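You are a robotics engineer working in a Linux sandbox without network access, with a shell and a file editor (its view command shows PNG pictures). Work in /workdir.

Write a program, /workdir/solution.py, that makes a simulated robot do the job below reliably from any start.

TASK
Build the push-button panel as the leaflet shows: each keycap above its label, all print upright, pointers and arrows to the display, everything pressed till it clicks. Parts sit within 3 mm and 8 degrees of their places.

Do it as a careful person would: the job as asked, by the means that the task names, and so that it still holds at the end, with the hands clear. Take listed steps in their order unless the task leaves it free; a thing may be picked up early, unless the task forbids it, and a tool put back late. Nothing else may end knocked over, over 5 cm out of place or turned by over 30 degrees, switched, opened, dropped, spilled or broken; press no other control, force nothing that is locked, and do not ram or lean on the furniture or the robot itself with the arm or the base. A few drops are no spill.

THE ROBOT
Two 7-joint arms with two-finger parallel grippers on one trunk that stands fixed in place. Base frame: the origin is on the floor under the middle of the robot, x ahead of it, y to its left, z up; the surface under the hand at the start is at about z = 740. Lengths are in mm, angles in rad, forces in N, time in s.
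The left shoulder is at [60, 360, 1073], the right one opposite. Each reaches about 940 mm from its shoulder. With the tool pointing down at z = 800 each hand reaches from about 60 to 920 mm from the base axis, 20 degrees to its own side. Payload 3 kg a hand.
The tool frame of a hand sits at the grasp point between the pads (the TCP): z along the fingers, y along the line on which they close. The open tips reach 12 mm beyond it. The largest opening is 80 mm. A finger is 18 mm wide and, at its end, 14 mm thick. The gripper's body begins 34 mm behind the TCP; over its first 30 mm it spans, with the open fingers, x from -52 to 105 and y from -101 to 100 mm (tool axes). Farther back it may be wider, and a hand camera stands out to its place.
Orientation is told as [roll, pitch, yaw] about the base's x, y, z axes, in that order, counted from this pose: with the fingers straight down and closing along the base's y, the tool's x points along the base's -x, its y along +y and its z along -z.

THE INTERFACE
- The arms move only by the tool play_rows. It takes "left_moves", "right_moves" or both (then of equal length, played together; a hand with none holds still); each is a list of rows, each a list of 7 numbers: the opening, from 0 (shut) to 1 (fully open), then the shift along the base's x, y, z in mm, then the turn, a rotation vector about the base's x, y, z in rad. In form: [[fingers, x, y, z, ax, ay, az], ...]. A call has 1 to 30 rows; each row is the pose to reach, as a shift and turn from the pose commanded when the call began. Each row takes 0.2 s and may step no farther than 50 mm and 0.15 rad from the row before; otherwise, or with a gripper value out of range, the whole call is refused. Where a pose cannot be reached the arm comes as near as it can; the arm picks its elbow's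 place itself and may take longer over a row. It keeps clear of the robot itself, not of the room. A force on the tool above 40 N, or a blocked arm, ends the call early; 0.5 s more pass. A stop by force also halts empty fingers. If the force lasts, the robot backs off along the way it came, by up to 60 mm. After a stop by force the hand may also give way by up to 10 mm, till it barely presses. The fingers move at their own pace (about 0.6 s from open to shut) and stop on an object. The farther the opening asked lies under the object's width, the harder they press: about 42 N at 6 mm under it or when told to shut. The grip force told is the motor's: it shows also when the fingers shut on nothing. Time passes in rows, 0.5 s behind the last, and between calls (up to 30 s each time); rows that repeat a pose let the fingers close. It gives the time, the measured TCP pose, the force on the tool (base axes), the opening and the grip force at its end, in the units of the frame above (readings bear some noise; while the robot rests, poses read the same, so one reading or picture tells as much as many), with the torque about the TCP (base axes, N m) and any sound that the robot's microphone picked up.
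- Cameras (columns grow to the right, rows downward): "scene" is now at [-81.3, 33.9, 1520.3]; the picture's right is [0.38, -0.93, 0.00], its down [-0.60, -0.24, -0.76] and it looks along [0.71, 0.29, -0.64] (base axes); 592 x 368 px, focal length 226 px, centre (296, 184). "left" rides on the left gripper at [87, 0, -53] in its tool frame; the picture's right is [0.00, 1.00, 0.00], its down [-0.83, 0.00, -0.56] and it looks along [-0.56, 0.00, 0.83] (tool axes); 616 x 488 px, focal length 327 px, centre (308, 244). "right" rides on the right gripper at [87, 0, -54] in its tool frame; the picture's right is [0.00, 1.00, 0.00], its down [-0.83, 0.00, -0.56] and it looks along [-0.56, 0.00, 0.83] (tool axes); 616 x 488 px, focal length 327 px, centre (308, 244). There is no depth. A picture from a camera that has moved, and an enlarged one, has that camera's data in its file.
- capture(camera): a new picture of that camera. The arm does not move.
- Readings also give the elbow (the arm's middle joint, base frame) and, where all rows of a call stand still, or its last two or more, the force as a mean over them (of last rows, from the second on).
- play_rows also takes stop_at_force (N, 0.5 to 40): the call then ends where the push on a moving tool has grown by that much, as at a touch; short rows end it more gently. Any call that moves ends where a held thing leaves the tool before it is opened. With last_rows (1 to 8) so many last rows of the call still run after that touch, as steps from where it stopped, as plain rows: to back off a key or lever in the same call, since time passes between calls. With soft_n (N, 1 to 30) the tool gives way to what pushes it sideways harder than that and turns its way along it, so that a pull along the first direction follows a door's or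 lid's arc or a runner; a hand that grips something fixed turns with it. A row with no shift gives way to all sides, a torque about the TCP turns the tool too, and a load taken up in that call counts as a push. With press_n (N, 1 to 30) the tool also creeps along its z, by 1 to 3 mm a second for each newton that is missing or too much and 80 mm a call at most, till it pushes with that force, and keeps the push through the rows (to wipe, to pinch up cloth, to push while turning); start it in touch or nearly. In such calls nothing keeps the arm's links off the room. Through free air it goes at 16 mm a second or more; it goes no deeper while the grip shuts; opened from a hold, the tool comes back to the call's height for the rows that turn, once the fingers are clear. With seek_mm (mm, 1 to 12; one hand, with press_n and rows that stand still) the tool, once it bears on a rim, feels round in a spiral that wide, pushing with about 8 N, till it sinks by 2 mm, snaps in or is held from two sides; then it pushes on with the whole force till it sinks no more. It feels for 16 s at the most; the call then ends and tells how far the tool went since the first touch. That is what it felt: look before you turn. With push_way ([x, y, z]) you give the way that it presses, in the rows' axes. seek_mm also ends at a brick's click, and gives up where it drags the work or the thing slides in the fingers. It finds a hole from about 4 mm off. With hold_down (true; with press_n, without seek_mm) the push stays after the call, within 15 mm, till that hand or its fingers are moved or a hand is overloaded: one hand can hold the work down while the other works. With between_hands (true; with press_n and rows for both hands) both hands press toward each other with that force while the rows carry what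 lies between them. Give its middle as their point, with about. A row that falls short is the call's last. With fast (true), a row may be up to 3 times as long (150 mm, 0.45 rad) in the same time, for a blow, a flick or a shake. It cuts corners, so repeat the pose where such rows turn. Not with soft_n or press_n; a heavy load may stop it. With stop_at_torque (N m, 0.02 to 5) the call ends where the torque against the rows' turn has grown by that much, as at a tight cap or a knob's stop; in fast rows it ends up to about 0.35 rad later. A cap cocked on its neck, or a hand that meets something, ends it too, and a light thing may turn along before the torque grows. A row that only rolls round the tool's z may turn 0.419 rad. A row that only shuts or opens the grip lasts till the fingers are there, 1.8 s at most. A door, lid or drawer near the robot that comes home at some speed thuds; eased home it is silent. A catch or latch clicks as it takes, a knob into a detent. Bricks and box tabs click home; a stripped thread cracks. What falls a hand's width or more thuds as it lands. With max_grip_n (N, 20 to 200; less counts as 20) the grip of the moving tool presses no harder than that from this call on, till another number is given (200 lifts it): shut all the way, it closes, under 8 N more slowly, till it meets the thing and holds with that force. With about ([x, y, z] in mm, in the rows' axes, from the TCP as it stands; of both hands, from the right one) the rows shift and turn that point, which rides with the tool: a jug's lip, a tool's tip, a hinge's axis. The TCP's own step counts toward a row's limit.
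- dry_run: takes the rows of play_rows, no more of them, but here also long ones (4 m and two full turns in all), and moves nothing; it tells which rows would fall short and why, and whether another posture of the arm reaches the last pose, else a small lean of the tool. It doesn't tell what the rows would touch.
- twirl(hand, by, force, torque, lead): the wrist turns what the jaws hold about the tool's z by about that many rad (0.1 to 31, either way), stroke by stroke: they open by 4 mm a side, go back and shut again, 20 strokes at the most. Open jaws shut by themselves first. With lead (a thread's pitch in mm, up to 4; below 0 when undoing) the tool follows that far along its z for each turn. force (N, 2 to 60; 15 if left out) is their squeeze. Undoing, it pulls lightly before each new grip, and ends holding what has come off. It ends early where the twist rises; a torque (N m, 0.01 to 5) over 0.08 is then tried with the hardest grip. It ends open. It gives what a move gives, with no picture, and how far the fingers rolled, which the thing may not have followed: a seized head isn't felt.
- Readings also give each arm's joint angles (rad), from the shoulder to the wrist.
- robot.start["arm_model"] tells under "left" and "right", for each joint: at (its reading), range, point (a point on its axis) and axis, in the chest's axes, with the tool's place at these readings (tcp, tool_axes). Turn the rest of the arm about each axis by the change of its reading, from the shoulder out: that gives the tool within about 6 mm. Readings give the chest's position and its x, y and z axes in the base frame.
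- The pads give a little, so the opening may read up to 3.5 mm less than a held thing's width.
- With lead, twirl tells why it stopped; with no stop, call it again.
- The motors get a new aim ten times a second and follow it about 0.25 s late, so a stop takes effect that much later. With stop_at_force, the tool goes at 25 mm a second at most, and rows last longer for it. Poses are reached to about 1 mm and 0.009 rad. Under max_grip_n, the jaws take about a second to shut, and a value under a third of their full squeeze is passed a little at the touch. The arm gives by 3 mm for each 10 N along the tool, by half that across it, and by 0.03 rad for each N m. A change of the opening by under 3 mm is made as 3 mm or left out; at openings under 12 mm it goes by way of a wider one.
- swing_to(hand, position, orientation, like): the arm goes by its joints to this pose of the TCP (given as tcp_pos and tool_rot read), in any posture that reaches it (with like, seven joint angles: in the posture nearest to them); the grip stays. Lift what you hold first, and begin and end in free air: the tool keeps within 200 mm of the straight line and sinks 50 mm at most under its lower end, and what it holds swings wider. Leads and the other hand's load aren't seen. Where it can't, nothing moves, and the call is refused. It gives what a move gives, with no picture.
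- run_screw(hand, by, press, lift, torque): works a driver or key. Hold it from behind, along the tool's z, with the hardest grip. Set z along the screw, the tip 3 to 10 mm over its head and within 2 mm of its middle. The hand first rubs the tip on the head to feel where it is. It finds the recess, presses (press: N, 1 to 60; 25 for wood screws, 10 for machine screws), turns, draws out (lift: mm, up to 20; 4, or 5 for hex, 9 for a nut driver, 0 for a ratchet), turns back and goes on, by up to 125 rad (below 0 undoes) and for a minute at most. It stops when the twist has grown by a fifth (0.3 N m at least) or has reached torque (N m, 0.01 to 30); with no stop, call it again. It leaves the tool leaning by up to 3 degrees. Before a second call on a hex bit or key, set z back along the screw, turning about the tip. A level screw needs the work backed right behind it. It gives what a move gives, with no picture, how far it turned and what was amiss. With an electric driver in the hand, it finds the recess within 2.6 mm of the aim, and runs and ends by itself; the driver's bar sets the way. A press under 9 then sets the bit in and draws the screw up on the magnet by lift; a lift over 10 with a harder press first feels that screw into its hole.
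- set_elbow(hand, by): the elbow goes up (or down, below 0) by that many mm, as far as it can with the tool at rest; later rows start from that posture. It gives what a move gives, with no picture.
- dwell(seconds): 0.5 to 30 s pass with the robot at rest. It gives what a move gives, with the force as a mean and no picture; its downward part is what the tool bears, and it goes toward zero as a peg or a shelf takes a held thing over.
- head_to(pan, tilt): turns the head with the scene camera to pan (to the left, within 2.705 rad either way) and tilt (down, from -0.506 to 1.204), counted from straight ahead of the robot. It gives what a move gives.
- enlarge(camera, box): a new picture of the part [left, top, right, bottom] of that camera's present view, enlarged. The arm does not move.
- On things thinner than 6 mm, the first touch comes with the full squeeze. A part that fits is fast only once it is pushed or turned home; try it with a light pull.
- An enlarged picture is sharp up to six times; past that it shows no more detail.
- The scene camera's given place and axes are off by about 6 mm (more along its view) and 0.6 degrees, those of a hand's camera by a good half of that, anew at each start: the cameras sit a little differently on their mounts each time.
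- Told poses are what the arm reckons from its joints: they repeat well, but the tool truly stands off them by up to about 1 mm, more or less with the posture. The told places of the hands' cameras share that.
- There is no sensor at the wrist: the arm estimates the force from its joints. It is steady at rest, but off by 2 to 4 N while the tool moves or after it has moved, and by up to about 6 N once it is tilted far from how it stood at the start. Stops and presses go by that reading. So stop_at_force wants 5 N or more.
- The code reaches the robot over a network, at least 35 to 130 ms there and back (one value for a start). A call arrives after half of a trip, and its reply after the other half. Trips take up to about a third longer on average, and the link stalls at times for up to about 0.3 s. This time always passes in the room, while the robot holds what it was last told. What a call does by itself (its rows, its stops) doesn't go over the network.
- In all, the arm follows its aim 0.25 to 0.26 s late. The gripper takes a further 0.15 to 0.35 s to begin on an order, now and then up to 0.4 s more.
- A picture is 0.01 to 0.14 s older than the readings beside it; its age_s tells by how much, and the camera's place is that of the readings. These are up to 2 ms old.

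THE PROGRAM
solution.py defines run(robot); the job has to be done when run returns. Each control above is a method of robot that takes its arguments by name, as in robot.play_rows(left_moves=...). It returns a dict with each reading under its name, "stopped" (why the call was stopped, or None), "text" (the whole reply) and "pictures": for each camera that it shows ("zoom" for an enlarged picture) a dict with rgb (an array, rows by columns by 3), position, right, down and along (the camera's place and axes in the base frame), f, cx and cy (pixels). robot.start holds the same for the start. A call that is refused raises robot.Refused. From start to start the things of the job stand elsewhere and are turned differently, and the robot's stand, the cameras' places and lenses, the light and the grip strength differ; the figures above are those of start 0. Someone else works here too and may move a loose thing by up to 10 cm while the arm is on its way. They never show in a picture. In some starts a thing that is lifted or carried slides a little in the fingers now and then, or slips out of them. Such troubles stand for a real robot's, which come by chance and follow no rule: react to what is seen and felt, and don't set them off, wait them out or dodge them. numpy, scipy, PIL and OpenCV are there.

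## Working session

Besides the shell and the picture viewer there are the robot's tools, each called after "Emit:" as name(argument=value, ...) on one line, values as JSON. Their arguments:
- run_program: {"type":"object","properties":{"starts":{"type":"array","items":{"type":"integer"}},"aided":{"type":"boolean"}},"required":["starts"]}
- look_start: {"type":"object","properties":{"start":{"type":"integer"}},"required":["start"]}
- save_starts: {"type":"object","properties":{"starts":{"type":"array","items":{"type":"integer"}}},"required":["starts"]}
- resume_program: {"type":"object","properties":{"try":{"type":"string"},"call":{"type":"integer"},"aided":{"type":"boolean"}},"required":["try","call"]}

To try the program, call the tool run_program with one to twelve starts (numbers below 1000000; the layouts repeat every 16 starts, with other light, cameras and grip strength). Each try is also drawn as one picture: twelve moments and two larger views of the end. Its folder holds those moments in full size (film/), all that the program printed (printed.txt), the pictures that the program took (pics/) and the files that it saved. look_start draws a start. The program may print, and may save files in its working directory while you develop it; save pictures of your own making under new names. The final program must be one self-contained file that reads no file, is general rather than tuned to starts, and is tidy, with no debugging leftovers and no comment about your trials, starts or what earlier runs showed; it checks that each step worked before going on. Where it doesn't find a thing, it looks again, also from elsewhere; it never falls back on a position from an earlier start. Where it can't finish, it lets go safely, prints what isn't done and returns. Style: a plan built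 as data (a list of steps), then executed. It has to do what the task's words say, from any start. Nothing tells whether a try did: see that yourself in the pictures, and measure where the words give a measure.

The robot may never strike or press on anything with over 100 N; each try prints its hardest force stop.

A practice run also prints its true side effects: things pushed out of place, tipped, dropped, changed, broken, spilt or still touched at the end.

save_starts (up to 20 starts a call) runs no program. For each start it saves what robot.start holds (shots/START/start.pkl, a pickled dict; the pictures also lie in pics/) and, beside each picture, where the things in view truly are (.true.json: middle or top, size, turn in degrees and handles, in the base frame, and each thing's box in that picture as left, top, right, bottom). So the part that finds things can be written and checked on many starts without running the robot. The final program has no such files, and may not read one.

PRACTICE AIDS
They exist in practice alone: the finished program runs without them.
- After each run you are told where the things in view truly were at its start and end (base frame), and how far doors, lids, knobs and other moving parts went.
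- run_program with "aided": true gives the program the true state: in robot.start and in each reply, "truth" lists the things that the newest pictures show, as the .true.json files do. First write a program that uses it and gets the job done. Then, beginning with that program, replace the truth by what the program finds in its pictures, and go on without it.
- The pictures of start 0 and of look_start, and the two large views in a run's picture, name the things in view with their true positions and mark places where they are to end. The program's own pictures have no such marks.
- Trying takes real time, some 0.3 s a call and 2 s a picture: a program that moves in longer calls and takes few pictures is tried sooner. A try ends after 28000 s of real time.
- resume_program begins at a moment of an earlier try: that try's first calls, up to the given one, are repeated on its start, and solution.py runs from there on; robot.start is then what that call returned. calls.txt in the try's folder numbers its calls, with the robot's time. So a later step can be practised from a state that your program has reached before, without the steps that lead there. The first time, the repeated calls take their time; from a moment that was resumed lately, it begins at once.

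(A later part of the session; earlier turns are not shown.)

```bash
cd /workdir; cat dev/src/a_head.py dev/src/e_arm.py dev/src/h_job.py; cat dev/hook.py dev/e8.py dev/build.py
```

```text
"""Builds the push-button panel as its leaflet shows.

Lengths are in mm, angles in rad, forces in N. The frame of the panel and of each part has x toward the top of
its print, y to the left and z up; a part's origin is the middle of its underside.
"""
import base64
import itertools
from contextlib import suppress
from dataclasses import dataclass, replace

import cv2
import numpy as np
from numpy import pi
from numpy.linalg import inv, norm
from scipy.optimize import least_squares, linear_sum_assignment
from scipy.spatial.transform import Rotation

# ---------------------------------------------------------------- the arms
# A hand's pose has its origin at the TCP, y along the closing line and z up the fingers; its camera is on the -x side.

TIP = 12.0          # how far the fingertips reach beyond the TCP
WRIST = (207, 88)   # the wrist's place behind the TCP and beside the tool's axis
STRETCH = 713.0     # the farthest that the wrist goes from the shoulder
TWIST = 2.72        # how far the last joint turns from its middle


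class Mishap(Exception):
    """Something did not go as meant; the step is tried again from what can be seen."""


def finger_corners(opening, sign):
    """The corners of a finger's tip and of its knuckle."""
    tip = grid((-9, 9), (0, 14), (-TIP, 9)).reshape(-1, 3)
    knuckle = np.r_[grid((-10, 10), (5, 15), (9,)), grid((-12, 12), (11, 28), (27,)), grid((-12, 12), (11, 28), (36,))]
    return [(corners + (0, opening / 2, 0)) * (1, sign, 1) for corners in (tip, knuckle.reshape(-1, 3))]


def camera_pose(picture):
    pose = frame(picture["position"])
    pose[:3, :3] = Rotation.from_matrix(np.c_[picture["right"], picture["down"], picture["along"]]).as_matrix()
    return pose


class Arm:
    """One arm. Its poses are in the world: the base frame, set right so that both arms agree on the panel."""

    def __init__(self, robot, side):
        self.robot, self.side, self.hand = robot, side, 1 if side == "left" else -1
        model = robot.start["arm_model"][side]
        self.shoulder = np.add(robot.start["chest position"], model["point"][0])
        self.twist_middle = np.mean(model["range"][6]) * np.sign(model["axis"][6][2])
        self.to_world = np.eye(4)
        self.load = self.hold = None    # the part in the fingers, and its pose in the hand's frame
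        self.arrived, self.clicked = True, False
        self.offset = np.zeros(3)       # from the TCP's reading to its place by the camera's reading, which is finer
        self.sag = np.zeros(3)          # from the TCP's aim to that place
        self.read(robot.start)
        self.aim, self.opening = self.pose, 80.0
        self.told_mounts = [inv(self.reading) @ camera_pose(robot.start["pictures"][side])]
        self.set_camera(np.eye(4))
        self.lens = {key: robot.start["pictures"][side][key] for key in ("f", "cx", "cy")}
        self.picture_size = np.array(robot.start["pictures"][side]["rgb"].shape[1::-1])

    def read(self, reply):
        roll, pitch, yaw = reply[self.side + "_tool_rot"]
        self.reading = frame(reply[self.side + "_tcp_pos"], yaw, pitch, roll)
        self.set_pose(self.to_world @ moved(self.reading, self.offset))
        self.force = np.array(reply[self.side + "_force"])
        self.width = reply[self.side + "_gripper_width"]
        self.joints = reply[self.side + "_joint angles"]
        self.clicked |= "snap" in reply["text"]

    @property
    def holding(self):
        return self.width > self.opening + 3

    @property
    def wound(self):
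        """Whether the upper arm has rolled so far that a shoulder joint may come to its end."""
        return abs(self.joints[2]) > 1.2

    def set_pose(self, pose):
        self.pose = pose
        if self.load:
            self.load.pose = pose @ self.hold

    def set_camera(self, error):
        """error leads from the camera's told pose to its true one."""
        first = self.told_mounts[0]
        self.error = error
        self.mount = moved(first, *np.mean([between(first, told) for told in self.told_mounts], 0)) @ error

    def set_world(self, to_world):
        self.to_world, self.pose, self.aim = to_world, to_world @ self.pose, to_world @ self.aim

    def bearing(self, pose):
        return np.arctan2(*(pose[:2, 3] - self.shoulder[:2])[::-1])

    def twist(self, pose):
        """How far the last joint stands from the middle of its range."""
        x, y, _ = apply(inv(pose), self.shoulder)
        return wrap(np.arctan2(y, -x) - self.twist_middle)

    def stretch(self, pose):
        """How far the wrist is from the shoulder at the least."""
        axis = apply(inv(pose), self.shoulder) - (0, 0, WRIST[0])
        return np.hypot(axis[2], norm(axis[:2]) - WRIST[1])

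    def reaches(self, pose):
        return self.stretch(pose) < STRETCH and abs(self.twist(pose)) < TWIST

    def drawn_in(self, pose, margin=10):
        """The pose, moved level toward the shoulder till the arm reaches it."""
        while self.stretch(pose) > STRETCH - margin:
            pose = moved(pose, 5 * unit((self.shoulder - pose[:3, 3]) * (1, 1, 0)))
        return pose

    def line(self, start, end, step=45.0):
        """Poses from start to end, turning the way that the wrist allows."""
        ends = []
        for pose in (start, end):
            roll, pitch, yaw = Rotation.from_matrix(pose[:3, :3]).as_euler("xyz")
            wound = self.bearing(pose) + self.twist_middle + self.twist(pose)
            ends.append(np.r_[pose[:3, 3], wound + wrap(yaw - wound), pitch, roll])
        change = ends[1] - ends[0]
        count = int(max(norm(change[:3]) / step, (abs(change[3]) + norm(change[4:])) / 0.14)) + 1
        return [frame(row[:3], *row[3:]) for row in np.linspace(*ends, count + 1)[1:]]

    def rows(self, poses):
        to_base = inv(self.to_world)
        rows = [[self.opening / 80, *np.concatenate(between(to_base @ self.aim, to_base @ pose))] for pose in poses]
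        return {self.side + "_moves": [[float(number) for number in row] for row in rows]}

    def play(self, poses, give=6.0, **options):
        """Goes through the poses; ends early where the robot stops, or stays more than give short of them."""
        for first in range(0, len(poses), 20):
            batch = poses[first:first + 20]
            reply = self.robot.play_rows(**self.rows(batch), **options)
            self.read(reply)
            shift, turn = between(self.pose, batch[-1])
            self.arrived = not reply["stopped"] and norm(shift) < give and norm(turn) < give / 80
            self.aim = batch[-1] if self.arrived else self.to_world @ self.reading
            if self.load and not self.holding:
                raise Mishap(f"the {self.load.name} has slipped out")
            if not self.arrived:
                break
        return reply

    def unwind(self, position):
        """Swings the hand to a position, fingers down, and the arm into the posture that it had at the start."""
        with suppress(self.robot.Refused):
            self.read(self.robot.swing_to(hand=self.side, position=list(position), orientation=[0, 0, 0],
                                          like=self.robot.start[self.side + "_joint angles"]))
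        self.aim = self.to_world @ self.reading

    def move(self, goal, step=45.0, **options):
        """Goes straight to goal, allowing for the standing error that the last pictures showed."""
        self.play(self.line(self.aim, moved(goal, -self.sag), step), **options)

    def lower(self, goal, step=2.0):
        """Goes gently down to goal, or till the hand meets something."""
        self.move(goal, step, give=8, stop_at_force=6)

    def feel_in(self):
        """Feels round with a light push till the held part sinks."""
        self.play([self.aim] * 2, give=0, press_n=7, seek_mm=3)

    def ease(self):
        """Takes the push off the hand."""
        self.play([self.to_world @ self.reading], give=30)

    def rise(self, height):
        self.play(self.line(self.aim, self.drawn_in(moved(self.aim, height * UP), 0), 25), give=8)

    def push(self, force):
        """Pushes down harder bit by bit, yielding sideways, till it clicks or the push has that force; then eases."""
        inward = unit((self.shoulder - self.pose[:3, 3]) * (1, 1, 0))
        for _ in range(12):
            missing = force - self.force[2]
            if self.clicked or missing < 1.5:
                break
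            depth = min(3.0, 0.4 * missing)
            self.play([moved(self.aim, 0.1 * self.force * (1, 1, 0) + depth * (0.15 * inward - UP))], give=30)
            if not self.arrived:
                break
        self.ease()

    def open(self, width):
        self.opening = np.clip(width, 0, 80)
        self.play([self.aim], give=8)

    def look(self, point=None, radius=None):
        """A picture from the hand's camera; enlarged to radius round point, if that is given."""
        if point is None:
            picture = self.robot.capture(camera=self.side)["pictures"][self.side]
        else:
            local = apply(inv(self.pose @ self.mount), point)
            middle = local[:2] / local[2] * self.lens["f"] + (self.lens["cx"], self.lens["cy"])
            half = self.picture_size * np.clip(radius * self.lens["f"] / local[2] / self.picture_size[1], 1 / 12, 0.5)
            middle = np.clip(middle, half, self.picture_size - half)
            box = [int(round(edge)) for edge in (*(middle - half), *(middle + half))]
            picture = self.robot.enlarge(camera=self.side, box=box)["pictures"]["zoom"]
        self.told_mounts.append(inv(self.reading) @ camera_pose(picture))
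        view = View(picture, self.to_world @ camera_pose(picture) @ self.error)
        self.set_pose(view.pose @ inv(self.mount))
        self.offset = between(self.reading, inv(self.to_world) @ self.pose)[0]
        self.sag = (self.sag + between(self.aim, self.pose)[0]) / 2
        fingers = [apply(self.pose, corners) for sign in (1, -1) for corners in finger_corners(self.width - 1, sign)]
        view.hide(fingers, lambda points, to_hand=inv(self.pose): apply(to_hand, points)[..., 0] > -10)
        return view

    def viewpoint(self, point, distance, yaw=0.0, pitch=0.0, slant=0.4):
        """The hand's pose from which its camera sees point at that distance, slant off the fingers' line."""
        ray = np.array([np.sin(slant), 0, -np.cos(slant)])
        return frame(point, yaw, pitch) @ frame(-self.mount[:3, 3] - distance * ray)


# ---------------------------------------------------------------- the job

@dataclass(frozen=True)
class Step:
    """Fit the named part at a place of the panel. Its underside passes the height mouth and ends at depth."""
    part: str
    place: tuple
    mouth: float
    depth: float
    clicks: bool = True
    turns: int = 1

    def seats(self, panel):
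        """The poses in which the part is rightly fitted."""
        return [panel @ frame((*self.place, self.depth), 2 * pi * k / self.turns) for k in range(self.turns)]


def make_plan(stems):
    """The leaflet's steps in their order; stems tells which key stem bears which label."""
    return [
        Step("display", HEADER, 5, 0),
        Step("bezel", HEADER, 11.5, 0, turns=2),
        Step("blue ring", DIALS["TIME"], 8, 0, clicks=False),
        Step("orange ring", DIALS["POWER"], 8, 0, clicks=False),
        Step("knob", DIALS["TIME"], 17, 8.5),
        Step("knob", DIALS["POWER"], 17, 8.5),
        Step("spring", PEG, 7, 0, clicks=False, turns=24),
        Step("OPEN", PEG, 12.5, 0.4),
        *(Step(text, stems[text], 8, 3.2) for text in "1 2 3 4 5 6 7 8 9 STOP 0 START".split()),
    ]


def misplacement(part, seat, pose):
    """How far a part's pose is beside its seat, with 8 degrees counted as 3 mm, and how far above it."""
    shift, turn = between(seat, pose)
    askew = norm(turn[:2]) if part.name == "spring" else norm(turn)
    return max(norm(shift[:2]), 21.5 * askew), shift[2]


# Views of the panel that fix a camera's mount: the hand's yaw toward the other arm, its pitch, the distance.
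MOUNT_VIEWS = [(0, 0.1, 220), (1.55, 0, 150), (-1.2, 0, 150), (0, -0.3, 170), (0, 0, 150), (3, 0, 150), (3, 0.55, 160),
               (1.55, 0.5, 160)]
LABEL_GROUPS = [(-27, 61), (24, -61), (-46, -61)]
SURVEY_SPOTS = [(-60, 90), (-60, 370), (-340, 370), (-340, 90)]


class Job:
    def __init__(self, robot):
        self.robot = robot
        self.arms = [Arm(robot, side) for side in ("left", "right")]
        self.bench = self.stems = self.labelled = None
        self.fitted = {}    # the part that each finished step has fitted
        self.doubts = []    # places round which the table wants a new look

    # ---- getting about

    def travel(self, arm, goal):
        """Takes a hand to the goal, with the other one out of its way."""
        for other in self.arms:
            if other is not arm or arm.wound and not arm.load:
                self.park(other)
        self.follow(arm, goal)

    def follow(self, arm, goal):
        poses = self.bench.route(arm, goal)
        if poses is None:
            raise Mishap("no clear way")
        reply = arm.play(poses)
        if not arm.arrived:
            raise Mishap(reply["stopped"] or "the arm fell short")

    def park(self, arm):
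        """Takes a hand aside, high over the table."""
        home = (600.0, arm.hand * 540.0, float(self.bench.table + 200))
        if norm(arm.pose[:3, 3] - home) > 20:
            try:
                self.follow(arm, frame(home))
            except Mishap:
                arm.rise(max(0, home[2] - arm.pose[2, 3]))
                arm.unwind(home)
        if arm.wound:
            arm.unwind(home)
        if norm(arm.pose[:3, 3] - home) > 20:
            raise Mishap(f"the {arm.side} arm is stuck")

    # ---- getting to know the bench

    def locate_panel(self):
        """A first pose of the panel, from the pictures at the start or else from a look round with the head."""
        pictures = list(self.robot.start["pictures"].values())
        for pan in (0.0, 0.4, -0.4, None):
            fits = [find_panel(View(picture, camera_pose(picture)), frame((680, 0, 760)), 240, 0.13, 0)
                    for picture in pictures]
            pose, share = max(fits, key=lambda fit: fit[1])
            if share > 0.55:
                return frame((*pose[:2, 3], 760), heading(pose))
            if pan is not None:
                self.robot.head_to(pan=pan, tilt=0.8)
                pictures = [self.robot.capture(camera="scene")["pictures"]["scene"]]
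        raise Mishap("the panel was not found")

    def sight_labels(self, arm, guess, rough):
        """The panel's exact pose as this camera sees it now, or None."""
        panel, share = find_panel(arm.look(), guess, *((45, 0.045, 16) if rough else (16, 0, 8)))
        if share < 0.4:
            return None
        views = [arm.look(apply(panel, (*group, 0)), 42) for group in LABEL_GROUPS]
        if self.stems is None:
            keypad = arm.look(apply(panel, (-11, -61, 0)), 70)
            self.stems = read_labels(keypad, refine([keypad], BARE_PANEL, panel)[0])
            if self.stems is None:
                return None
            labels = {text: (x - LABEL_BELOW_STEM, y) for text, (x, y) in self.stems.items()}
            labels.update({text: (x - LABEL_BELOW_DIAL, y) for text, (x, y) in DIALS.items()})
            self.labelled = labelled_panel(labels)
        panel, share = refine(views, self.labelled, panel, FREE, reaches=(1.5, 1, 0.6, 0.4, 0.3, 0.3))
        return panel if share > 0.55 else None

    def calibrate(self, arm):
        """Finds where the hand's camera truly sits; gives the panel's pose by this arm's readings."""
        panel, sightings = self.bench.panel, []
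        for yaw, pitch, distance in MOUNT_VIEWS:
            point = apply(panel, (-15, 15 * arm.hand - 10, 0))
            goal = arm.drawn_in(arm.viewpoint(point, distance, -arm.hand * yaw, pitch, 0.5))
            try:
                self.travel(arm, goal)
            except Mishap:
                continue
            seen = self.sight_labels(arm, panel, len(sightings) < 2)
            if seen is not None:
                camera = arm.pose @ arm.mount
                sightings.append((camera @ inv(arm.error), inv(camera) @ seen))
                error, panel, scatter = fit_camera(sightings, self.bench.panel)
                arm.set_camera(error)
        if len(sightings) < 4 or scatter > 1.5:
            raise Mishap(f"the {arm.side} camera could not be set by the panel")
        return panel

    def scan(self, arm):
        """Takes a picture from where the hand is and notes the parts and other things that it shows on the table."""
        bench, view = self.bench, arm.look()
        for place in LEAFLET_PLACES:
            near = bench.panel @ frame((*place, -PLATE_HEIGHT))
            ends = apply(near, grid([0, 30], [-LEAFLET_WIDTH / 2, LEAFLET_WIDTH / 2], [0]))
            if place not in bench.leaflets and view.shows(ends, 40).all(0).any() and norm(near[0, 3] - view.eye[0]) < 300:
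                pose, share = find_leaflet(view, near)
                if share > 0.6:
                    bench.leaflets[place] = pose
        view.hide(bench.fixed_bodies())
        seen, rough = rough_patches(view, bench.plane)
        for outline in cv2.findContours(rough, cv2.RETR_EXTERNAL, cv2.CHAIN_APPROX_SIMPLE)[0]:
            cv2.fillPoly(rough, [outline], 1)
        bench.forget_missing(seen, rough)
        tried = np.zeros_like(rough)
        tried[:, (MAP_Y < -500) | (MAP_Y > 570)] = 1
        while True:
            view.masks = []
            view.hide([part.corners(3.0) for part in bench.parts])
            rough = cv2.morphologyEx(rough & view.shows(bench.plane), cv2.MORPH_OPEN, np.ones((3, 3)))
            outlines = cv2.findContours(rough & (1 - tried), cv2.RETR_EXTERNAL, cv2.CHAIN_APPROX_NONE)[0]
            outlines = [outline for outline in outlines if cv2.contourArea(outline) * CELL ** 2 > 25]
            if not outlines:
                break
            cells = outlines[0][:, 0]
            cells = cells[norm(cells - cells[0], axis=1) * CELL < 95]
            (column, row), radius = cv2.minEnclosingCircle(cells)
            near, radius = bench.plane[int(row), int(column)], radius * CELL
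            close = arm.look(near, max(radius + 14, 30))
            close.hide([part.corners(1.0) for part in bench.parts])
            part = identify(close, near - 5 * UP, max(10, radius * 0.8))
            if part and all(norm(part.middle - other.middle) > 10 for other in bench.parts):
                bench.parts.append(part)
            else:
                cv2.circle(tried, (int(column), int(row)), int(radius / CELL) + 2, 1, -1)
        bench.note_clutter(seen, rough)

    def scan_from(self, arm, eye):
        self.travel(arm, arm.drawn_in(frame(eye - arm.mount[:3, 3])))
        self.scan(arm)

    def scan_round(self, point):
        arm = min(self.arms, key=lambda arm: norm(arm.shoulder - point))
        self.scan_from(arm, np.array([max(point[0] - 140, 280), point[1], self.bench.table + 260]))

    def survey(self, arm):
        for x, y in SURVEY_SPOTS:
            self.scan_from(arm, apply(self.bench.panel, (x, y * arm.hand, 280)))

    def prepare(self):
        self.bench = Bench(self.locate_panel())
        left, right = self.arms
        self.bench = Bench(self.calibrate(left))
        self.survey(left)
        right.set_world(self.bench.panel @ inv(self.calibrate(right)))
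        self.survey(right)

import pickle, sys as _sys, time as _time
LOG = []
def note(*a):
    with open('notes.txt', 'a') as f: print(*a, file=f)
np.set_printoptions(precision=2, suppress=True, linewidth=200)
def extra(r):
    return ' | '.join(l for l in r['text'].split('\n') if not l.startswith(('stop','left_','right_','chest','head','time','left joints','right joints')))
_View = View.__init__
def _init(self, picture, pose):
    _View(self, picture, pose); self.picture = picture
View.__init__ = _init
_look = Arm.look
def _look2(arm, *a):
    v = _look(arm, *a); fr = _sys._getframe(1)
    while fr.f_code.co_name.startswith(('<', 'close_view')): fr = fr.f_back
    LOG.append(dict(tag=fr.f_code.co_name, pic={k: x for k, x in v.picture.items() if k != 'rgb'}, n=len(LOG), side=arm.side, pose=arm.pose.copy(), mount=arm.mount.copy(), width=arm.width, args=a, to_world=arm.to_world, step=STATE.get('step')))
    return v
Arm.look = _look2
STATE = {}
def _trace(name, show, owner=None):
    f = getattr(owner, name) if owner else globals()[name]
    def g(*a, **k):
        try: r = f(*a, **k)
        except Exception as e:
            note('  !', name, repr(e)); raise
        t = show(r, *a, **k)
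        if t is not None: note(name, *t)
        return r
    setattr(owner, name, g) if owner else globals().__setitem__(name, g)
_trace('fit_camera', lambda r, s, p: (len(s), r[0][:3, 3], r[1][:3, 3], round(heading(r[1]) * 1000, 1), round(r[2], 2)) if len(s) > 6 else None)
_trace('sight_labels', lambda r, *a: LOG[-1].update(seen=r) or (('none',) if r is None else None), Job)
_trace('follow', lambda *a, **k: None, Job)
def save(job, **k):
    b = job.bench
    pickle.dump(dict(log=LOG, panel=b.panel, stems=job.stems, leaflets=b.leaflets, clutter=b.clutter, parts=[(p.name, p.pose) for p in b.parts], moves=MOVES, mounts={a.side: a.mount for a in job.arms}, to_world=job.arms[1].to_world, start={k: v for k, v in job.robot.start.items()}, **k), open('log.pkl', 'wb'))
def _wrap_robot(robot):
    f = robot.play_rows
    class R:
        def __getattr__(s, k): return getattr(robot, k)
        def play_rows(s, **k):
            r = f(**k); STATE['reply'] = r; return r
    return R()
_play = Arm.play
MOVES = []
def _play2(arm, poses, *a, **k):
    try: r = _play(arm, poses, *a, **k)
    except Mishap:
        note('LOST', arm.pose[:3, 3], arm.width, extra(STATE['reply'])[:300], STATE['reply']['stopped']); raise
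    fr = _sys._getframe(1); tag = fr.f_code.co_name + '<' + fr.f_back.f_code.co_name
    MOVES.append(dict(tag=tag, step=STATE.get('step'), side=arm.side, goal=poses[-1], joints=arm.joints, pose=arm.pose, force=arm.force, width=arm.width, t=r['time'], text=extra(r), stopped=r['stopped']))
    if STATE.get('step'):
        sh, tu = between(poses[-1], arm.pose)
        note(f"    {r['time']:.1f} {arm.side[0]} {tag:18s}", arm.pose[:3, 3], 'err', sh, (tu * 1000).round(), 'F', arm.force.round(1), 'w', arm.width, np.round(arm.joints, 1) if 'follow' in tag else '', extra(r)[:200], (r['stopped'] or '')[:90].replace('the force on the tool ',''))
    return r
Arm.play = _play2
def _p(T): return f"{T[:3, 3]} {np.degrees(Rotation.from_matrix(T[:3, :3]).as_euler('xyz')).round(1)}"
_trace('plan_transfer', lambda t, b, a, p, s: (p.name, _p(p.pose), t and (t.arm.side, _p(t.grip), t.play, t.release, round(t.cost, 1), t.final)))
_trace('sight', lambda r, j, a, p: LOG[-1].update(part=(p.name, p.pose)) or (p.name, _p(p.pose)), Job)
_trace('check_hold', lambda r, j, a: LOG[-1].update(part=(a.load.name, a.load.pose)) or (_p(a.hold),), Job)
_trace('pick', lambda r, j, p, t: (r, r and _p(t.arm.hold)), Job)
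_trace('seat_here', lambda r, j, a, s, g: LOG[-1].update(seen=r @ inv(g) @ j.bench.panel, parts=[(p.name, p.pose) for p in j.bench.parts]) or (between(g, r)[0], (between(g, r)[1] * 1000).round(1)), Job)
_trace('inspect', lambda r, j, a, st, p, s: LOG[-1].update(part=(p.name, p.pose), seat=s) or (np.round(r, 1), 'CLICK' if a.clicked else 'silent'), Job)
_trace('unwind', lambda r, a, p: (a.side, a.pose[:3, 3], a.joints), Arm)
for _n in ('attempt', 'free_hands', 'choose', 'scan_round'): _trace(_n, lambda *a: None, Job)
_trace('press', lambda r, j, a, p: (a.clicked,), Job)
_trace('feel_in', lambda r, a: (a.load.pose[:3, 3],), Arm)
_carry = Job.carry_out
def _carry2(job, step):
    if not STATE.get('first'): STATE['first'] = [(p.name, p.pose) for p in job.bench.parts]; note(len(STATE['first']), 'parts')
    STATE['step'] = step.part; note('==', step.part, round(_time.process_time())); _carry(job, step)
Job.carry_out = _carry2
_init0 = Job.__init__
def _init1(job, robot): _init0(job, robot); STATE['job'] = job
Job.__init__ = _init1
_run = run
def run(robot):
    try: _run(_wrap_robot(robot))
    finally:
        if STATE['job'].bench: save(STATE['job'], first=STATE.get('first'))
import glob,sys
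def source(extra=''):
    s=''.join(open(f).read() for f in sorted(glob.glob('/workdir/dev/src/*.py')))
    return s.replace('#GLYPHS#\n',open('/workdir/dev/glyph_table.txt').read()).rstrip()+'\n'+extra
if __name__=='__main__':
    open('/workdir/solution.py','w').write(source(''.join('\n\n'+open(f).read() for f in sys.argv[1:])))
```

```bash
cd /workdir; cat dev/src/b_geometry.py dev/src/c_shapes.py dev/src/d_vision.py
```

```text
# ---------------------------------------------------------------- geometry

def unit(v):
    return v / np.maximum(norm(v, axis=-1, keepdims=True), 1e-9)


def wrap(angle):
    return (angle + pi) % (2 * pi) - pi


def frame(position=(0, 0, 0), yaw=0.0, pitch=0.0, roll=0.0):
    """A pose as a 4 x 4 matrix."""
    pose = np.eye(4)
    pose[:3, :3] = Rotation.from_euler("xyz", [roll, pitch, yaw]).as_matrix()
    pose[:3, 3] = position
    return pose


def apply(pose, points):
    return np.asarray(points, float) @ pose[:3, :3].T + pose[:3, 3]


def moved(pose, shift=(0, 0, 0), turn=(0, 0, 0)):
    """The pose shifted and turned about its own origin, both in the outer axes."""
    result = pose.copy()
    result[:3, :3] = Rotation.from_rotvec(np.array(turn, float)).as_matrix() @ pose[:3, :3]
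    result[:3, 3] += shift
    return result


def between(start, end):
    """The shift and turn that take one pose to another."""
    return end[:3, 3] - start[:3, 3], Rotation.from_matrix(end[:3, :3] @ start[:3, :3].T).as_rotvec()


def heading(pose):
    return np.arctan2(pose[1, 0], pose[0, 0])


def grid(*axes):
    return np.stack(np.meshgrid(*axes, indexing="ij"), -1)


# ---------------------------------------------------------------- what things look like

# Outlines of the printed words: loops of (column, row) bytes that fill a 255 x 255 box.
#GLYPHS#

UP = np.array([0.0, 0.0, 1.0])


def word(text, height, width, at=(0, 0)):
    """The loops of a printed word."""
    loops = [np.frombuffer(base64.b64decode(loop), np.uint8).reshape(-1, 2) for loop in GLYPHS[text].split()]
    return [(0.5 - loop[:, ::-1] / 255) * (height, width) + at for loop in loops]


def oblong(half_x, half_y, corner=0.0, at=(0, 0)):
    """A counter-clockwise loop round a rectangle with rounded corners; at the most that is a circle."""
    steps = np.linspace(0, pi / 2, 2 + int(corner)) if corner else np.zeros(1)
    arcs = [np.array(sign) * (half_x - corner, half_y - corner)
            + corner * np.c_[np.cos(steps + k * pi / 2), np.sin(steps + k * pi / 2)]
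            for k, sign in enumerate([(1, 1), (-1, 1), (-1, -1), (1, -1)])]
    return np.concatenate(arcs) + at


def trace(loop, z, step):
    """Evenly spaced points on a loop at height z, and the loop's directions there."""
    sides = np.roll(loop, -1, 0) - loop
    ends = np.cumsum(norm(sides, axis=1))
    count = max(4, int(ends[-1] / step))
    along = (np.arange(count) + 0.5) * ends[-1] / count
    k = np.searchsorted(ends, along)
    ways = unit(sides[k])
    points = loop[k] + sides[k] - ways * (ends[k] - along)[:, None]
    return np.c_[points, np.full(count, z)], np.c_[ways, np.zeros(count)]


def edge_rows(points, ways, outward, radius, spread=0.707):
    """Edges as rounded ridges: axis point, direction, outward direction, radius, cosine of half the open arc."""
    ones = np.ones((len(points), 1))
    return np.c_[points, ways * ones, outward * ones, radius * ones, spread * ones]


def rims(loop, height, radius, step, sign=1):
    """The upper and lower edge of a body with that ground plan, or with sign -1 of a hole."""
    rows = []
    for z, way in ((height - radius, UP), (radius, -UP)):
        points, ways = trace(loop, z, step)
        outward = sign * np.cross(ways, UP)
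        rows.append(edge_rows(points - radius * outward, ways, unit(outward + way), radius))
    return np.concatenate(rows)


def block(half_x, half_y, height, corner, radius):
    """The edges of a block with rounded corners and rims, or of a disc."""
    step = (half_x + half_y) / 22
    rows = [rims(oblong(half_x, half_y, corner), height, radius, step)]
    z = np.arange(radius + step / 2, height - radius, step)
    for sign in itertools.product((1, -1), repeat=2):
        axis = np.c_[np.outer(z * 0 + 1, np.array(sign) * (half_x - corner, half_y - corner)), z]
        rows.append(edge_rows(axis, UP, unit(np.array([*sign, 0.0])), corner))
    return np.concatenate(rows)


def coil(radius, wire, height, turns):
    """The edges of a wire spring with flat ends."""
    along = np.linspace(0, turns, 12 * turns + 1)
    z = np.interp(along, [0.75, turns - 0.75], [wire, height - wire])
    knots = np.c_[radius * np.cos(2 * pi * along), radius * np.sin(2 * pi * along), z]
    steps = np.diff(knots, axis=0)
    return np.concatenate([edge_rows(knots[:-1] + t * steps, unit(steps), UP, wire, -2) for t in (0.3, 0.7)])


class Shape:
    """A thing's edges and print.

    size is (x, y, z); corner rounds the ground plan; the body repeats folds times a turn. ink holds the loops of
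    the print, with the ink on their left; the print stands relief above the top, within the oblong face.
    """

    def __init__(self, size, corner, edges, folds=2, hole=None, ink=(), dark=False, face=None, relief=0.4):
        self.size, self.corner, self.edges, self.folds = np.array(size, float), corner, edges, folds
        self.hole, self.ink, self.dark, self.print_height = hole, ink, dark, size[2] + relief
        self.radius = norm(self.size[:2] / 2 - corner) + corner
        self.middle = np.array([0, 0, size[2] / 2])
        self.round = 2 * corner == size[0]
        if hole:
            self.edges = np.r_[edges, rims(oblong(*hole), size[2], 0, self.radius / 16, -1)]
        self.marks = self.mark_ways = np.zeros((0, 3))
        if ink:
            step = sum(cv2.arcLength(np.float32(loop), True) for loop in ink) / (900 if size[2] == 0 else 160)
            traces = [trace(loop[::-1] if dark else loop, self.print_height, step) for loop in ink]
            self.marks, self.mark_ways = map(np.concatenate, zip(*traces))
        if face:
            self.paint(oblong(*face))

    def paint(self, area):
        """Notes points that cover an area of the top, and how light the print makes each."""
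        cell = np.sqrt(cv2.contourArea(np.float32(area)) / 2500) / 4
        half = int(np.abs(area).max() / cell) + 4
        layers = np.zeros((3, 2 * half + 1, 2 * half + 1), np.uint8)
        for layer, loops in zip(layers, (self.ink, [area], [oblong(*np.add(self.hole, 3))] if self.hole else [])):
            cv2.fillPoly(layer, [np.int32((loop[:, ::-1] / cell + half) * 16) for loop in loops], 1, shift=4)
        rows, columns = np.nonzero((layers[1] > layers[2])[::4, ::4])
        shade = cv2.GaussianBlur(np.float32(layers[0]), (0, 0), 1.5)[rows * 4, columns * 4]
        x, y = (rows * 4 - half) * cell, (columns * 4 - half) * cell
        self.face = np.c_[x, y, np.full(len(x), self.print_height)]
        self.shadows = np.linalg.qr(np.array([x ** i * y ** j for i in range(4) for j in range(4 - i)]).T)[0]
        self.shade = self.pattern(-shade if self.dark else shade)

    def pattern(self, light):
        """The light on the face's points without its soft shadows, at unit length."""
        return unit(light - light @ self.shadows @ self.shadows.T)

    def outline(self, eye, printed=True):
        """The edges seen from eye: points, directions, how exact each is, and whether its left must be lighter."""
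        axis, ways, outward, radius, spread = np.split(self.edges, [3, 6, 9, 10], axis=1)
        side = unit(np.cross(ways, eye - axis))
        across = (side * outward).sum(1, keepdims=True)
        rim = (np.abs(across) > spread)[:, 0]
        ridge = ((np.cross(side, ways) * outward).sum(1) > 0.8) & (spread[:, 0] > 0) & (radius[:, 0] < 1.6)
        wire = spread[:, 0] < 0
        near = np.sign(across) * side * radius
        points = np.r_[(axis + near)[rim], (axis - near)[wire], (axis + outward * radius)[ridge]]
        ways = np.r_[ways[rim], ways[wire], ways[ridge]]
        trust = np.r_[np.ones(rim.sum() + wire.sum()), 1 / (1 + 4 * radius[ridge, 0])]
        if self.hole:
            inside = (np.abs(points[:, :2]) < np.add(self.hole, 0.1)).all(1) & (points[:, 2] < 0.1)
            at_top = points + (eye - points) * self.size[2] / eye[2]
            keep = ~inside | (np.abs(at_top[:, :2]) < self.hole).all(1)
            points, ways, trust = points[keep], ways[keep], trust[keep]
        count = len(self.marks) if printed and unit(eye - 2 * self.middle)[2] > 0.15 else 0
        return (np.r_[points, self.marks[:count]], np.r_[ways, self.mark_ways[:count]], np.r_[trust, np.ones(count)],
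                np.arange(len(points) + count) >= len(points))


def ring_marks():
    """The ticks and the arrow of a dial ring."""
    tick = oblong(TICK[0], TICK[1], at=(TICK[2], 0))
    turned = [tick @ frame(yaw=k * TICK[3])[:2, :2].T for k in range(-5, 6) if k]
    return turned + [np.array([(ARROW[0], 0), (ARROW[1], -ARROW[2]), (ARROW[1], ARROW[2])])]


TICK = (1.84, 0.55, 18.92, np.radians(27))
ARROW = (15.17, 21.63, 2.76)
CAP_PRINTS = {"0": (11.54, 7.71), "1": (11.55, 7.84), "2": (11.53, 7.95), "3": (11.53, 8.1), "4": (11.55, 9.01),
              "5": (11.55, 8.2), "6": (11.54, 7.85), "7": (11.55, 7.9), "8": (11.55, 8.05), "9": (11.54, 7.86),
              "STOP": (4.8, 17.25), "START": (3.88, 17.13)}
CAP_EDGES = block(9.5, 11.5, 12, 1.3, 1.3)
SHAPES = {text: Shape((19, 23, 12), 1.3, CAP_EDGES, ink=word(text, *size), dark=text.isdigit(), face=(7.5, 9.5))
          for text, size in CAP_PRINTS.items()}
RING = Shape((46, 46, 8), 23, block(23, 23, 8, 23, 0), 4, (6.85, 6.85), ring_marks(), face=(22, 22, 22))
SHAPES.update({
    "display": Shape((26, 60, 11), 0.7, block(13, 30, 11, 0.7, 0.7), ink=word("12:00", 12.5, 43.04), face=(9, 25)),
    "bezel": Shape((40, 74, 13), 4, block(20, 37, 13, 4, 0), hole=(13.6, 30.6)),
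    "blue ring": RING,
    "orange ring": RING,
    "knob": Shape((30, 30, 18), 15, block(15, 15, 18, 15, 1.2), 60, ink=[oblong(5.78, 1.32, at=(7.79, 0))],
                  face=(11.5, 11.5, 11.5), relief=0.6),
    "spring": Shape((13, 13, 12), 6.5, coil(6.05, 0.45, 12, 5), 1),
    "OPEN": Shape((28, 50, 17), 1.3, block(14, 25, 17, 1.3, 1.3), ink=word("OPEN", 8.25, 31.7), dark=True,
                  face=(8, 20)),
})


# The panel: its origin is the middle of the plate's top. A fitting is (x, y, half x, half y, height).
PLATE_HEIGHT = 20.0
KEY_STEMS = [(x, y) for x in (56, 21, -14, -49) for y in (-25, -61, -97)]
DIALS = {"TIME": (1, 91), "POWER": (1, 31)}
HEADER, PEG = (52, 61), (-57, 61)
LABEL_BELOW_STEM, LABEL_BELOW_DIAL = 14.7, 28.4
LABELS = {text: (7.2, 7.2 * width / height) for text, (height, width) in CAP_PRINTS.items()}
LABELS.update({"STOP": (6.6, 24.6), "START": (5.43, 24.6), "TIME": (7.2, 24.5), "POWER": (7.29, 37.6)})
FITTINGS = ([(*at, 6, 7, 2) for at in KEY_STEMS] + [(*at, 2.5, 3.5, 8) for at in KEY_STEMS]
            + [(*at, 6.5, 6.5, 8) for at in DIALS.values()] + [(*at, 2, 3, 17) for at in DIALS.values()]
            + [(*HEADER, 3, 20, 5), (*PEG, 4.5, 4.5, 5)] + [(PEG[0], PEG[1] + y, 11, 4, 9) for y in (-18, 18)])
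SLABS = [(0, 0, 79.5, 124.5, 0), (0, 0, 92.5, 124.5, -6.5), (0, 0, 92, 148.5, -15)]


def bare_panel():
    """The panel as the upper edges of its slabs and fittings."""
    loops = [trace(oblong(a, b, at=(x, y)), z, 6 if a > 20 else 4) for x, y, a, b, z in SLABS + FITTINGS]
    return Shape((185, 297, 0), 0, np.concatenate([edge_rows(points, ways, UP, 0, -2) for points, ways in loops]))


def labelled_panel(labels):
    """The panel as its print; labels gives each word's place."""
    ink = [loop for text, at in labels.items() for loop in word(text, *LABELS[text], at=at)]
    return Shape((185, 297, 0), 0, np.zeros((0, 11)), ink=ink, dark=True)


# A leaflet stands on a wedge; its origin is the middle of its foot. Two of them stand about here, seen from the panel.
LEAFLET_WIDTH, LEAFLET_LENGTH, LEAFLET_LEAN = 420, 297, np.radians(30)
LEAFLET_PLACES = [(145, 0), (155, -730)]


def leaflet_foot():
    """The lower end of a leaflet: the edges of its sheet."""
    slope = np.array([np.sin(LEAFLET_LEAN), 0, np.cos(LEAFLET_LEAN)])
    across = np.outer(np.arange(-0.49, 0.5, 0.02), (0, LEAFLET_WIDTH, 0))
    sides = [np.outer(np.arange(3, 60, 3), slope) + (0, sign * LEAFLET_WIDTH / 2, 0) for sign in (1, -1)]
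    edges = [edge_rows(across, (0, 1, 0), UP, 0, -2)] + [edge_rows(side, slope, UP, 0, -2) for side in sides]
    return Shape((0, LEAFLET_WIDTH, 0), 0, np.concatenate(edges))


# ---------------------------------------------------------------- finding shapes in pictures

class View:
    """A picture and the pose of its camera, whose axes are the picture's right, down and along."""

    def __init__(self, picture, pose):
        self.pose, self.eye, self.f = pose, pose[:3, 3], picture["f"]
        self.centre = np.array([picture["cx"], picture["cy"]]) - 0.5
        self.rgb = cv2.GaussianBlur(np.float32(picture["rgb"]), (0, 0), 0.7)
        self.masks = []

    def local(self, points):
        return (points - self.eye) @ self.pose[:3, :3]

    def pixels(self, points):
        local = self.local(points)
        return local[..., :2] / np.maximum(local[..., 2:], 1e-3) * self.f + self.centre

    def scale(self, point):
        """Pixels per mm at a point."""
        return self.f / max(self.local(point)[2], 1.0)

    def shows(self, points, border=2):
        pixels = self.pixels(points)
        inside = ((pixels > border) & (pixels < np.array(self.rgb.shape[1::-1]) - 1 - border)).all(-1)
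        columns, rows = np.moveaxis(np.where(inside[..., None], np.rint(pixels), 0).astype(int), -1, 0)
        for mask, behind in self.masks:
            inside &= ~((mask[rows, columns] > 0) & behind(points))
        return inside

    def hide(self, bodies, behind=lambda points: True):
        """Leaves out what lies behind these convex bodies, each given by its corners."""
        mask = np.zeros(self.rgb.shape[:2], np.uint8)
        for corners in bodies:
            if (self.local(corners)[:, 2] > 1).all():
                cv2.fillConvexPoly(mask, cv2.convexHull(np.int32(self.pixels(corners))), 1)
        self.masks.append((cv2.dilate(mask, np.ones((3, 3))), behind))

    def colours(self, pixels, blur=0.0):
        image = cv2.GaussianBlur(self.rgb, (0, 0), blur) if blur > 0.5 else self.rgb
        return cv2.remap(image, np.float32(pixels), None, cv2.INTER_LINEAR, borderMode=cv2.BORDER_REPLICATE)

    def onto(self, points, z):
        """Where the rays through points meet the level z."""
        return self.eye + (points - self.eye) * ((z - self.eye[2]) / (points[..., 2:] - self.eye[2]))


def edge_field(image, seen=True):
    """Edge directions as complex numbers of doubled angle: of length 1 on a clear edge, 0 on a plain surface."""
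    gradient = (cv2.Sobel(image, cv2.CV_32F, 0, 1) + 1j * cv2.Sobel(image, cv2.CV_32F, 1, 0)) / 8
    tensor = (gradient ** 2).sum(2)
    strength = np.abs(tensor)
    floor = 4 * np.median(strength) + 4
    ridge = np.sqrt(cv2.dilate(np.float32(strength), np.ones((3, 3))) * strength)
    tensor = tensor / (ridge + floor) * seen
    return cv2.GaussianBlur(np.float32(np.dstack([tensor.real, tensor.imag])), (0, 0), 0.6) @ np.complex64([1, 1j])


def search(view, shape, poses, reach, cell=None, printed=False, count=1):
    """Slides each pose level by up to reach; gives the (score, pose) that lay the most edges on the picture's."""
    centre = apply(poses[0], shape.middle)
    cell = cell or max(shape.radius / 22, 0.8 / view.scale(centre))
    span = int(reach / cell) + 1
    models = []
    for pose in poses:
        points, ways = shape.outline(apply(inv(pose), view.eye), printed)[:2]
        points, ahead = (view.onto(apply(pose, p), centre[2]) - centre for p in (points, points + 0.1 * ways))
        ways = unit(ahead - points)
        models.append((np.rint(points[:, :2] / cell).astype(int), np.complex64(-(ways[:, 0] - 1j * ways[:, 1]) ** 2)))
    half = max(np.abs(cells).max() for cells, _ in models) + span + 1
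    steps = np.arange(-half, half + 1) * cell
    plane = centre + grid(steps, steps, [0])[:, :, 0]
    edges = edge_field(view.colours(view.pixels(plane), 0.4 * cell * view.scale(centre)), view.shows(plane))
    windows = np.lib.stride_tricks.sliding_window_view(edges, (2 * span + 1, 2 * span + 1))
    found = []
    for pose, (cells, normals) in zip(poses, models):
        scores = np.einsum("k,kij->ij", normals, windows[tuple((cells + half - span).T)]).real / len(cells)
        best = np.array(np.unravel_index(scores.argmax(), scores.shape))
        found.append((scores.max(), moved(pose, [*(best - span) * cell, 0])))
    return sorted(found, key=lambda item: -item[0])[:count]


def match_edges(view, points, ways, sided, reach):
    """For each edge point: its normal in the picture, the pixels along it to the nearest clear edge, and if any."""
    pixels = view.pixels(points)
    along = unit(view.pixels(points + 0.1 * ways) - pixels)
    normals = along[:, ::-1] * (1, -1)
    scale = view.scale(points.mean(0))
    limit, gap = max(reach * scale, 1.5), max(0.75, 0.09 * scale)
    offsets = np.arange(-int(2 * limit / gap) - 3, int(2 * limit / gap) + 4) * gap / 2
    line = pixels[:, None] + normals[:, None] * offsets[:, None]
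    profile = sum(view.colours(line + k * gap * along[:, None]) for k in (-1.5, 0, 1.5)) / 3
    change = profile[:, 4:] - profile[:, :-4]
    slope = norm(change, axis=2) * (~sided[:, None] | (change.sum(2) > 0))
    before, here, after, offsets = slope[:, :-2], slope[:, 1:-1], slope[:, 2:], offsets[3:-3]
    peaks = np.where((here >= before) & (here > after), here, 0)
    best = (np.sqrt(peaks) * np.exp(-0.5 * (offsets / limit) ** 2)).argmax(1)
    before, here, after, peak = (a[np.arange(len(best)), best] for a in (before, here, after, peaks))
    exact = offsets[best] + gap / 4 * (after - before) / np.maximum(2 * here - before - after, 1e-6)
    return normals, exact, peak > 4.5


LEVEL = (9, 9, 1e-3, 1e-5, 1e-5, 1)
UPRIGHT = (9, 9, 2, 1e-5, 1e-5, 1)
LOOSE = (3, 3, 3, 0.05, 0.05, 0.1)
FREE = (9, 9, 9, 1, 1, 1)


def refine(views, shape, pose, slack=LEVEL, reaches=(1.5, 0.8, 0.4, 0.3)):
    """Fits a pose to the edges in the views. slack tells how far it may shift along and turn about the axes.

    Gives the pose and the share of its edges that the pictures bear out.
    """
    start, share = pose, 0.0
    basis = np.diag(slack)
    for reach in reaches:
        rows, gaps, weights, total = [], [], [], 0.0
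        for view in views:
            points, ways, trust, sided = shape.outline(apply(inv(pose), view.eye))
            points, ways = apply(pose, points), ways @ pose[:3, :3].T
            seen = view.shows(points)
            total += trust[seen].sum()
            if seen.sum() < 8:
                continue
            points, ways, trust = points[seen], ways[seen], trust[seen]
            normals, offsets, clear = match_edges(view, points, ways, sided[seen], reach)
            local = view.local(points)
            pull = np.c_[normals, -(normals * local[:, :2]).sum(1) / local[:, 2]] @ view.pose[:3, :3].T
            rows.append(np.c_[pull, np.cross(points - pose[:3, 3], pull)])
            gaps.append(offsets * local[:, 2] / view.f)
            weights.append(trust * clear)
        if not rows:
            return pose, 0.0
        rows, gaps, weights = np.concatenate(rows) @ basis, np.concatenate(gaps), np.concatenate(weights)
        grain = max(0.1, 0.3 / views[0].scale(pose[:3, 3]))
        so_far, step = np.linalg.solve(basis, np.concatenate(between(start, pose))), np.zeros(6)
        for width in np.geomspace(reach, max(grain, reach / 4), 5):
            firm = weights / (1 + ((gaps - rows @ step) / width) ** 2) ** 2 / 0.5 ** 2
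            step = np.linalg.solve(rows.T * firm @ rows + np.eye(6), rows.T * firm @ gaps - so_far)
        pose = moved(pose, *np.split(basis @ step, 2))
        share = weights[np.abs(gaps - rows @ step) < 2.5 * grain].sum() / total
    return pose, share


def print_match(view, shape, poses):
    """How well the picture shows the shape's print in each pose, from -1 to 1."""
    points = np.array([apply(pose, shape.face) for pose in poses])
    return shape.pattern(np.log(view.colours(view.pixels(points)).sum(2) + 30)) @ shape.shade


def print_misfit(view, shape, pose):
    """By how much the edges of the print miss the picture's, apart from a slight stretch and the spread of the ink."""
    points, ways = apply(pose, shape.marks), shape.mark_ways @ pose[:3, :3].T
    normals, offsets, _ = match_edges(view, points, ways, np.ones(len(points), bool), 0.4)
    x, y = shape.marks[:, :2].T[..., None]
    excuses = np.c_[normals, normals * x, normals * y, normals ** 2, normals.prod(1)]
    rest = offsets - excuses @ np.linalg.lstsq(excuses, offsets, rcond=None)[0]
    return np.minimum(np.abs(rest) / view.scale(points[0]), 0.25).mean()
```

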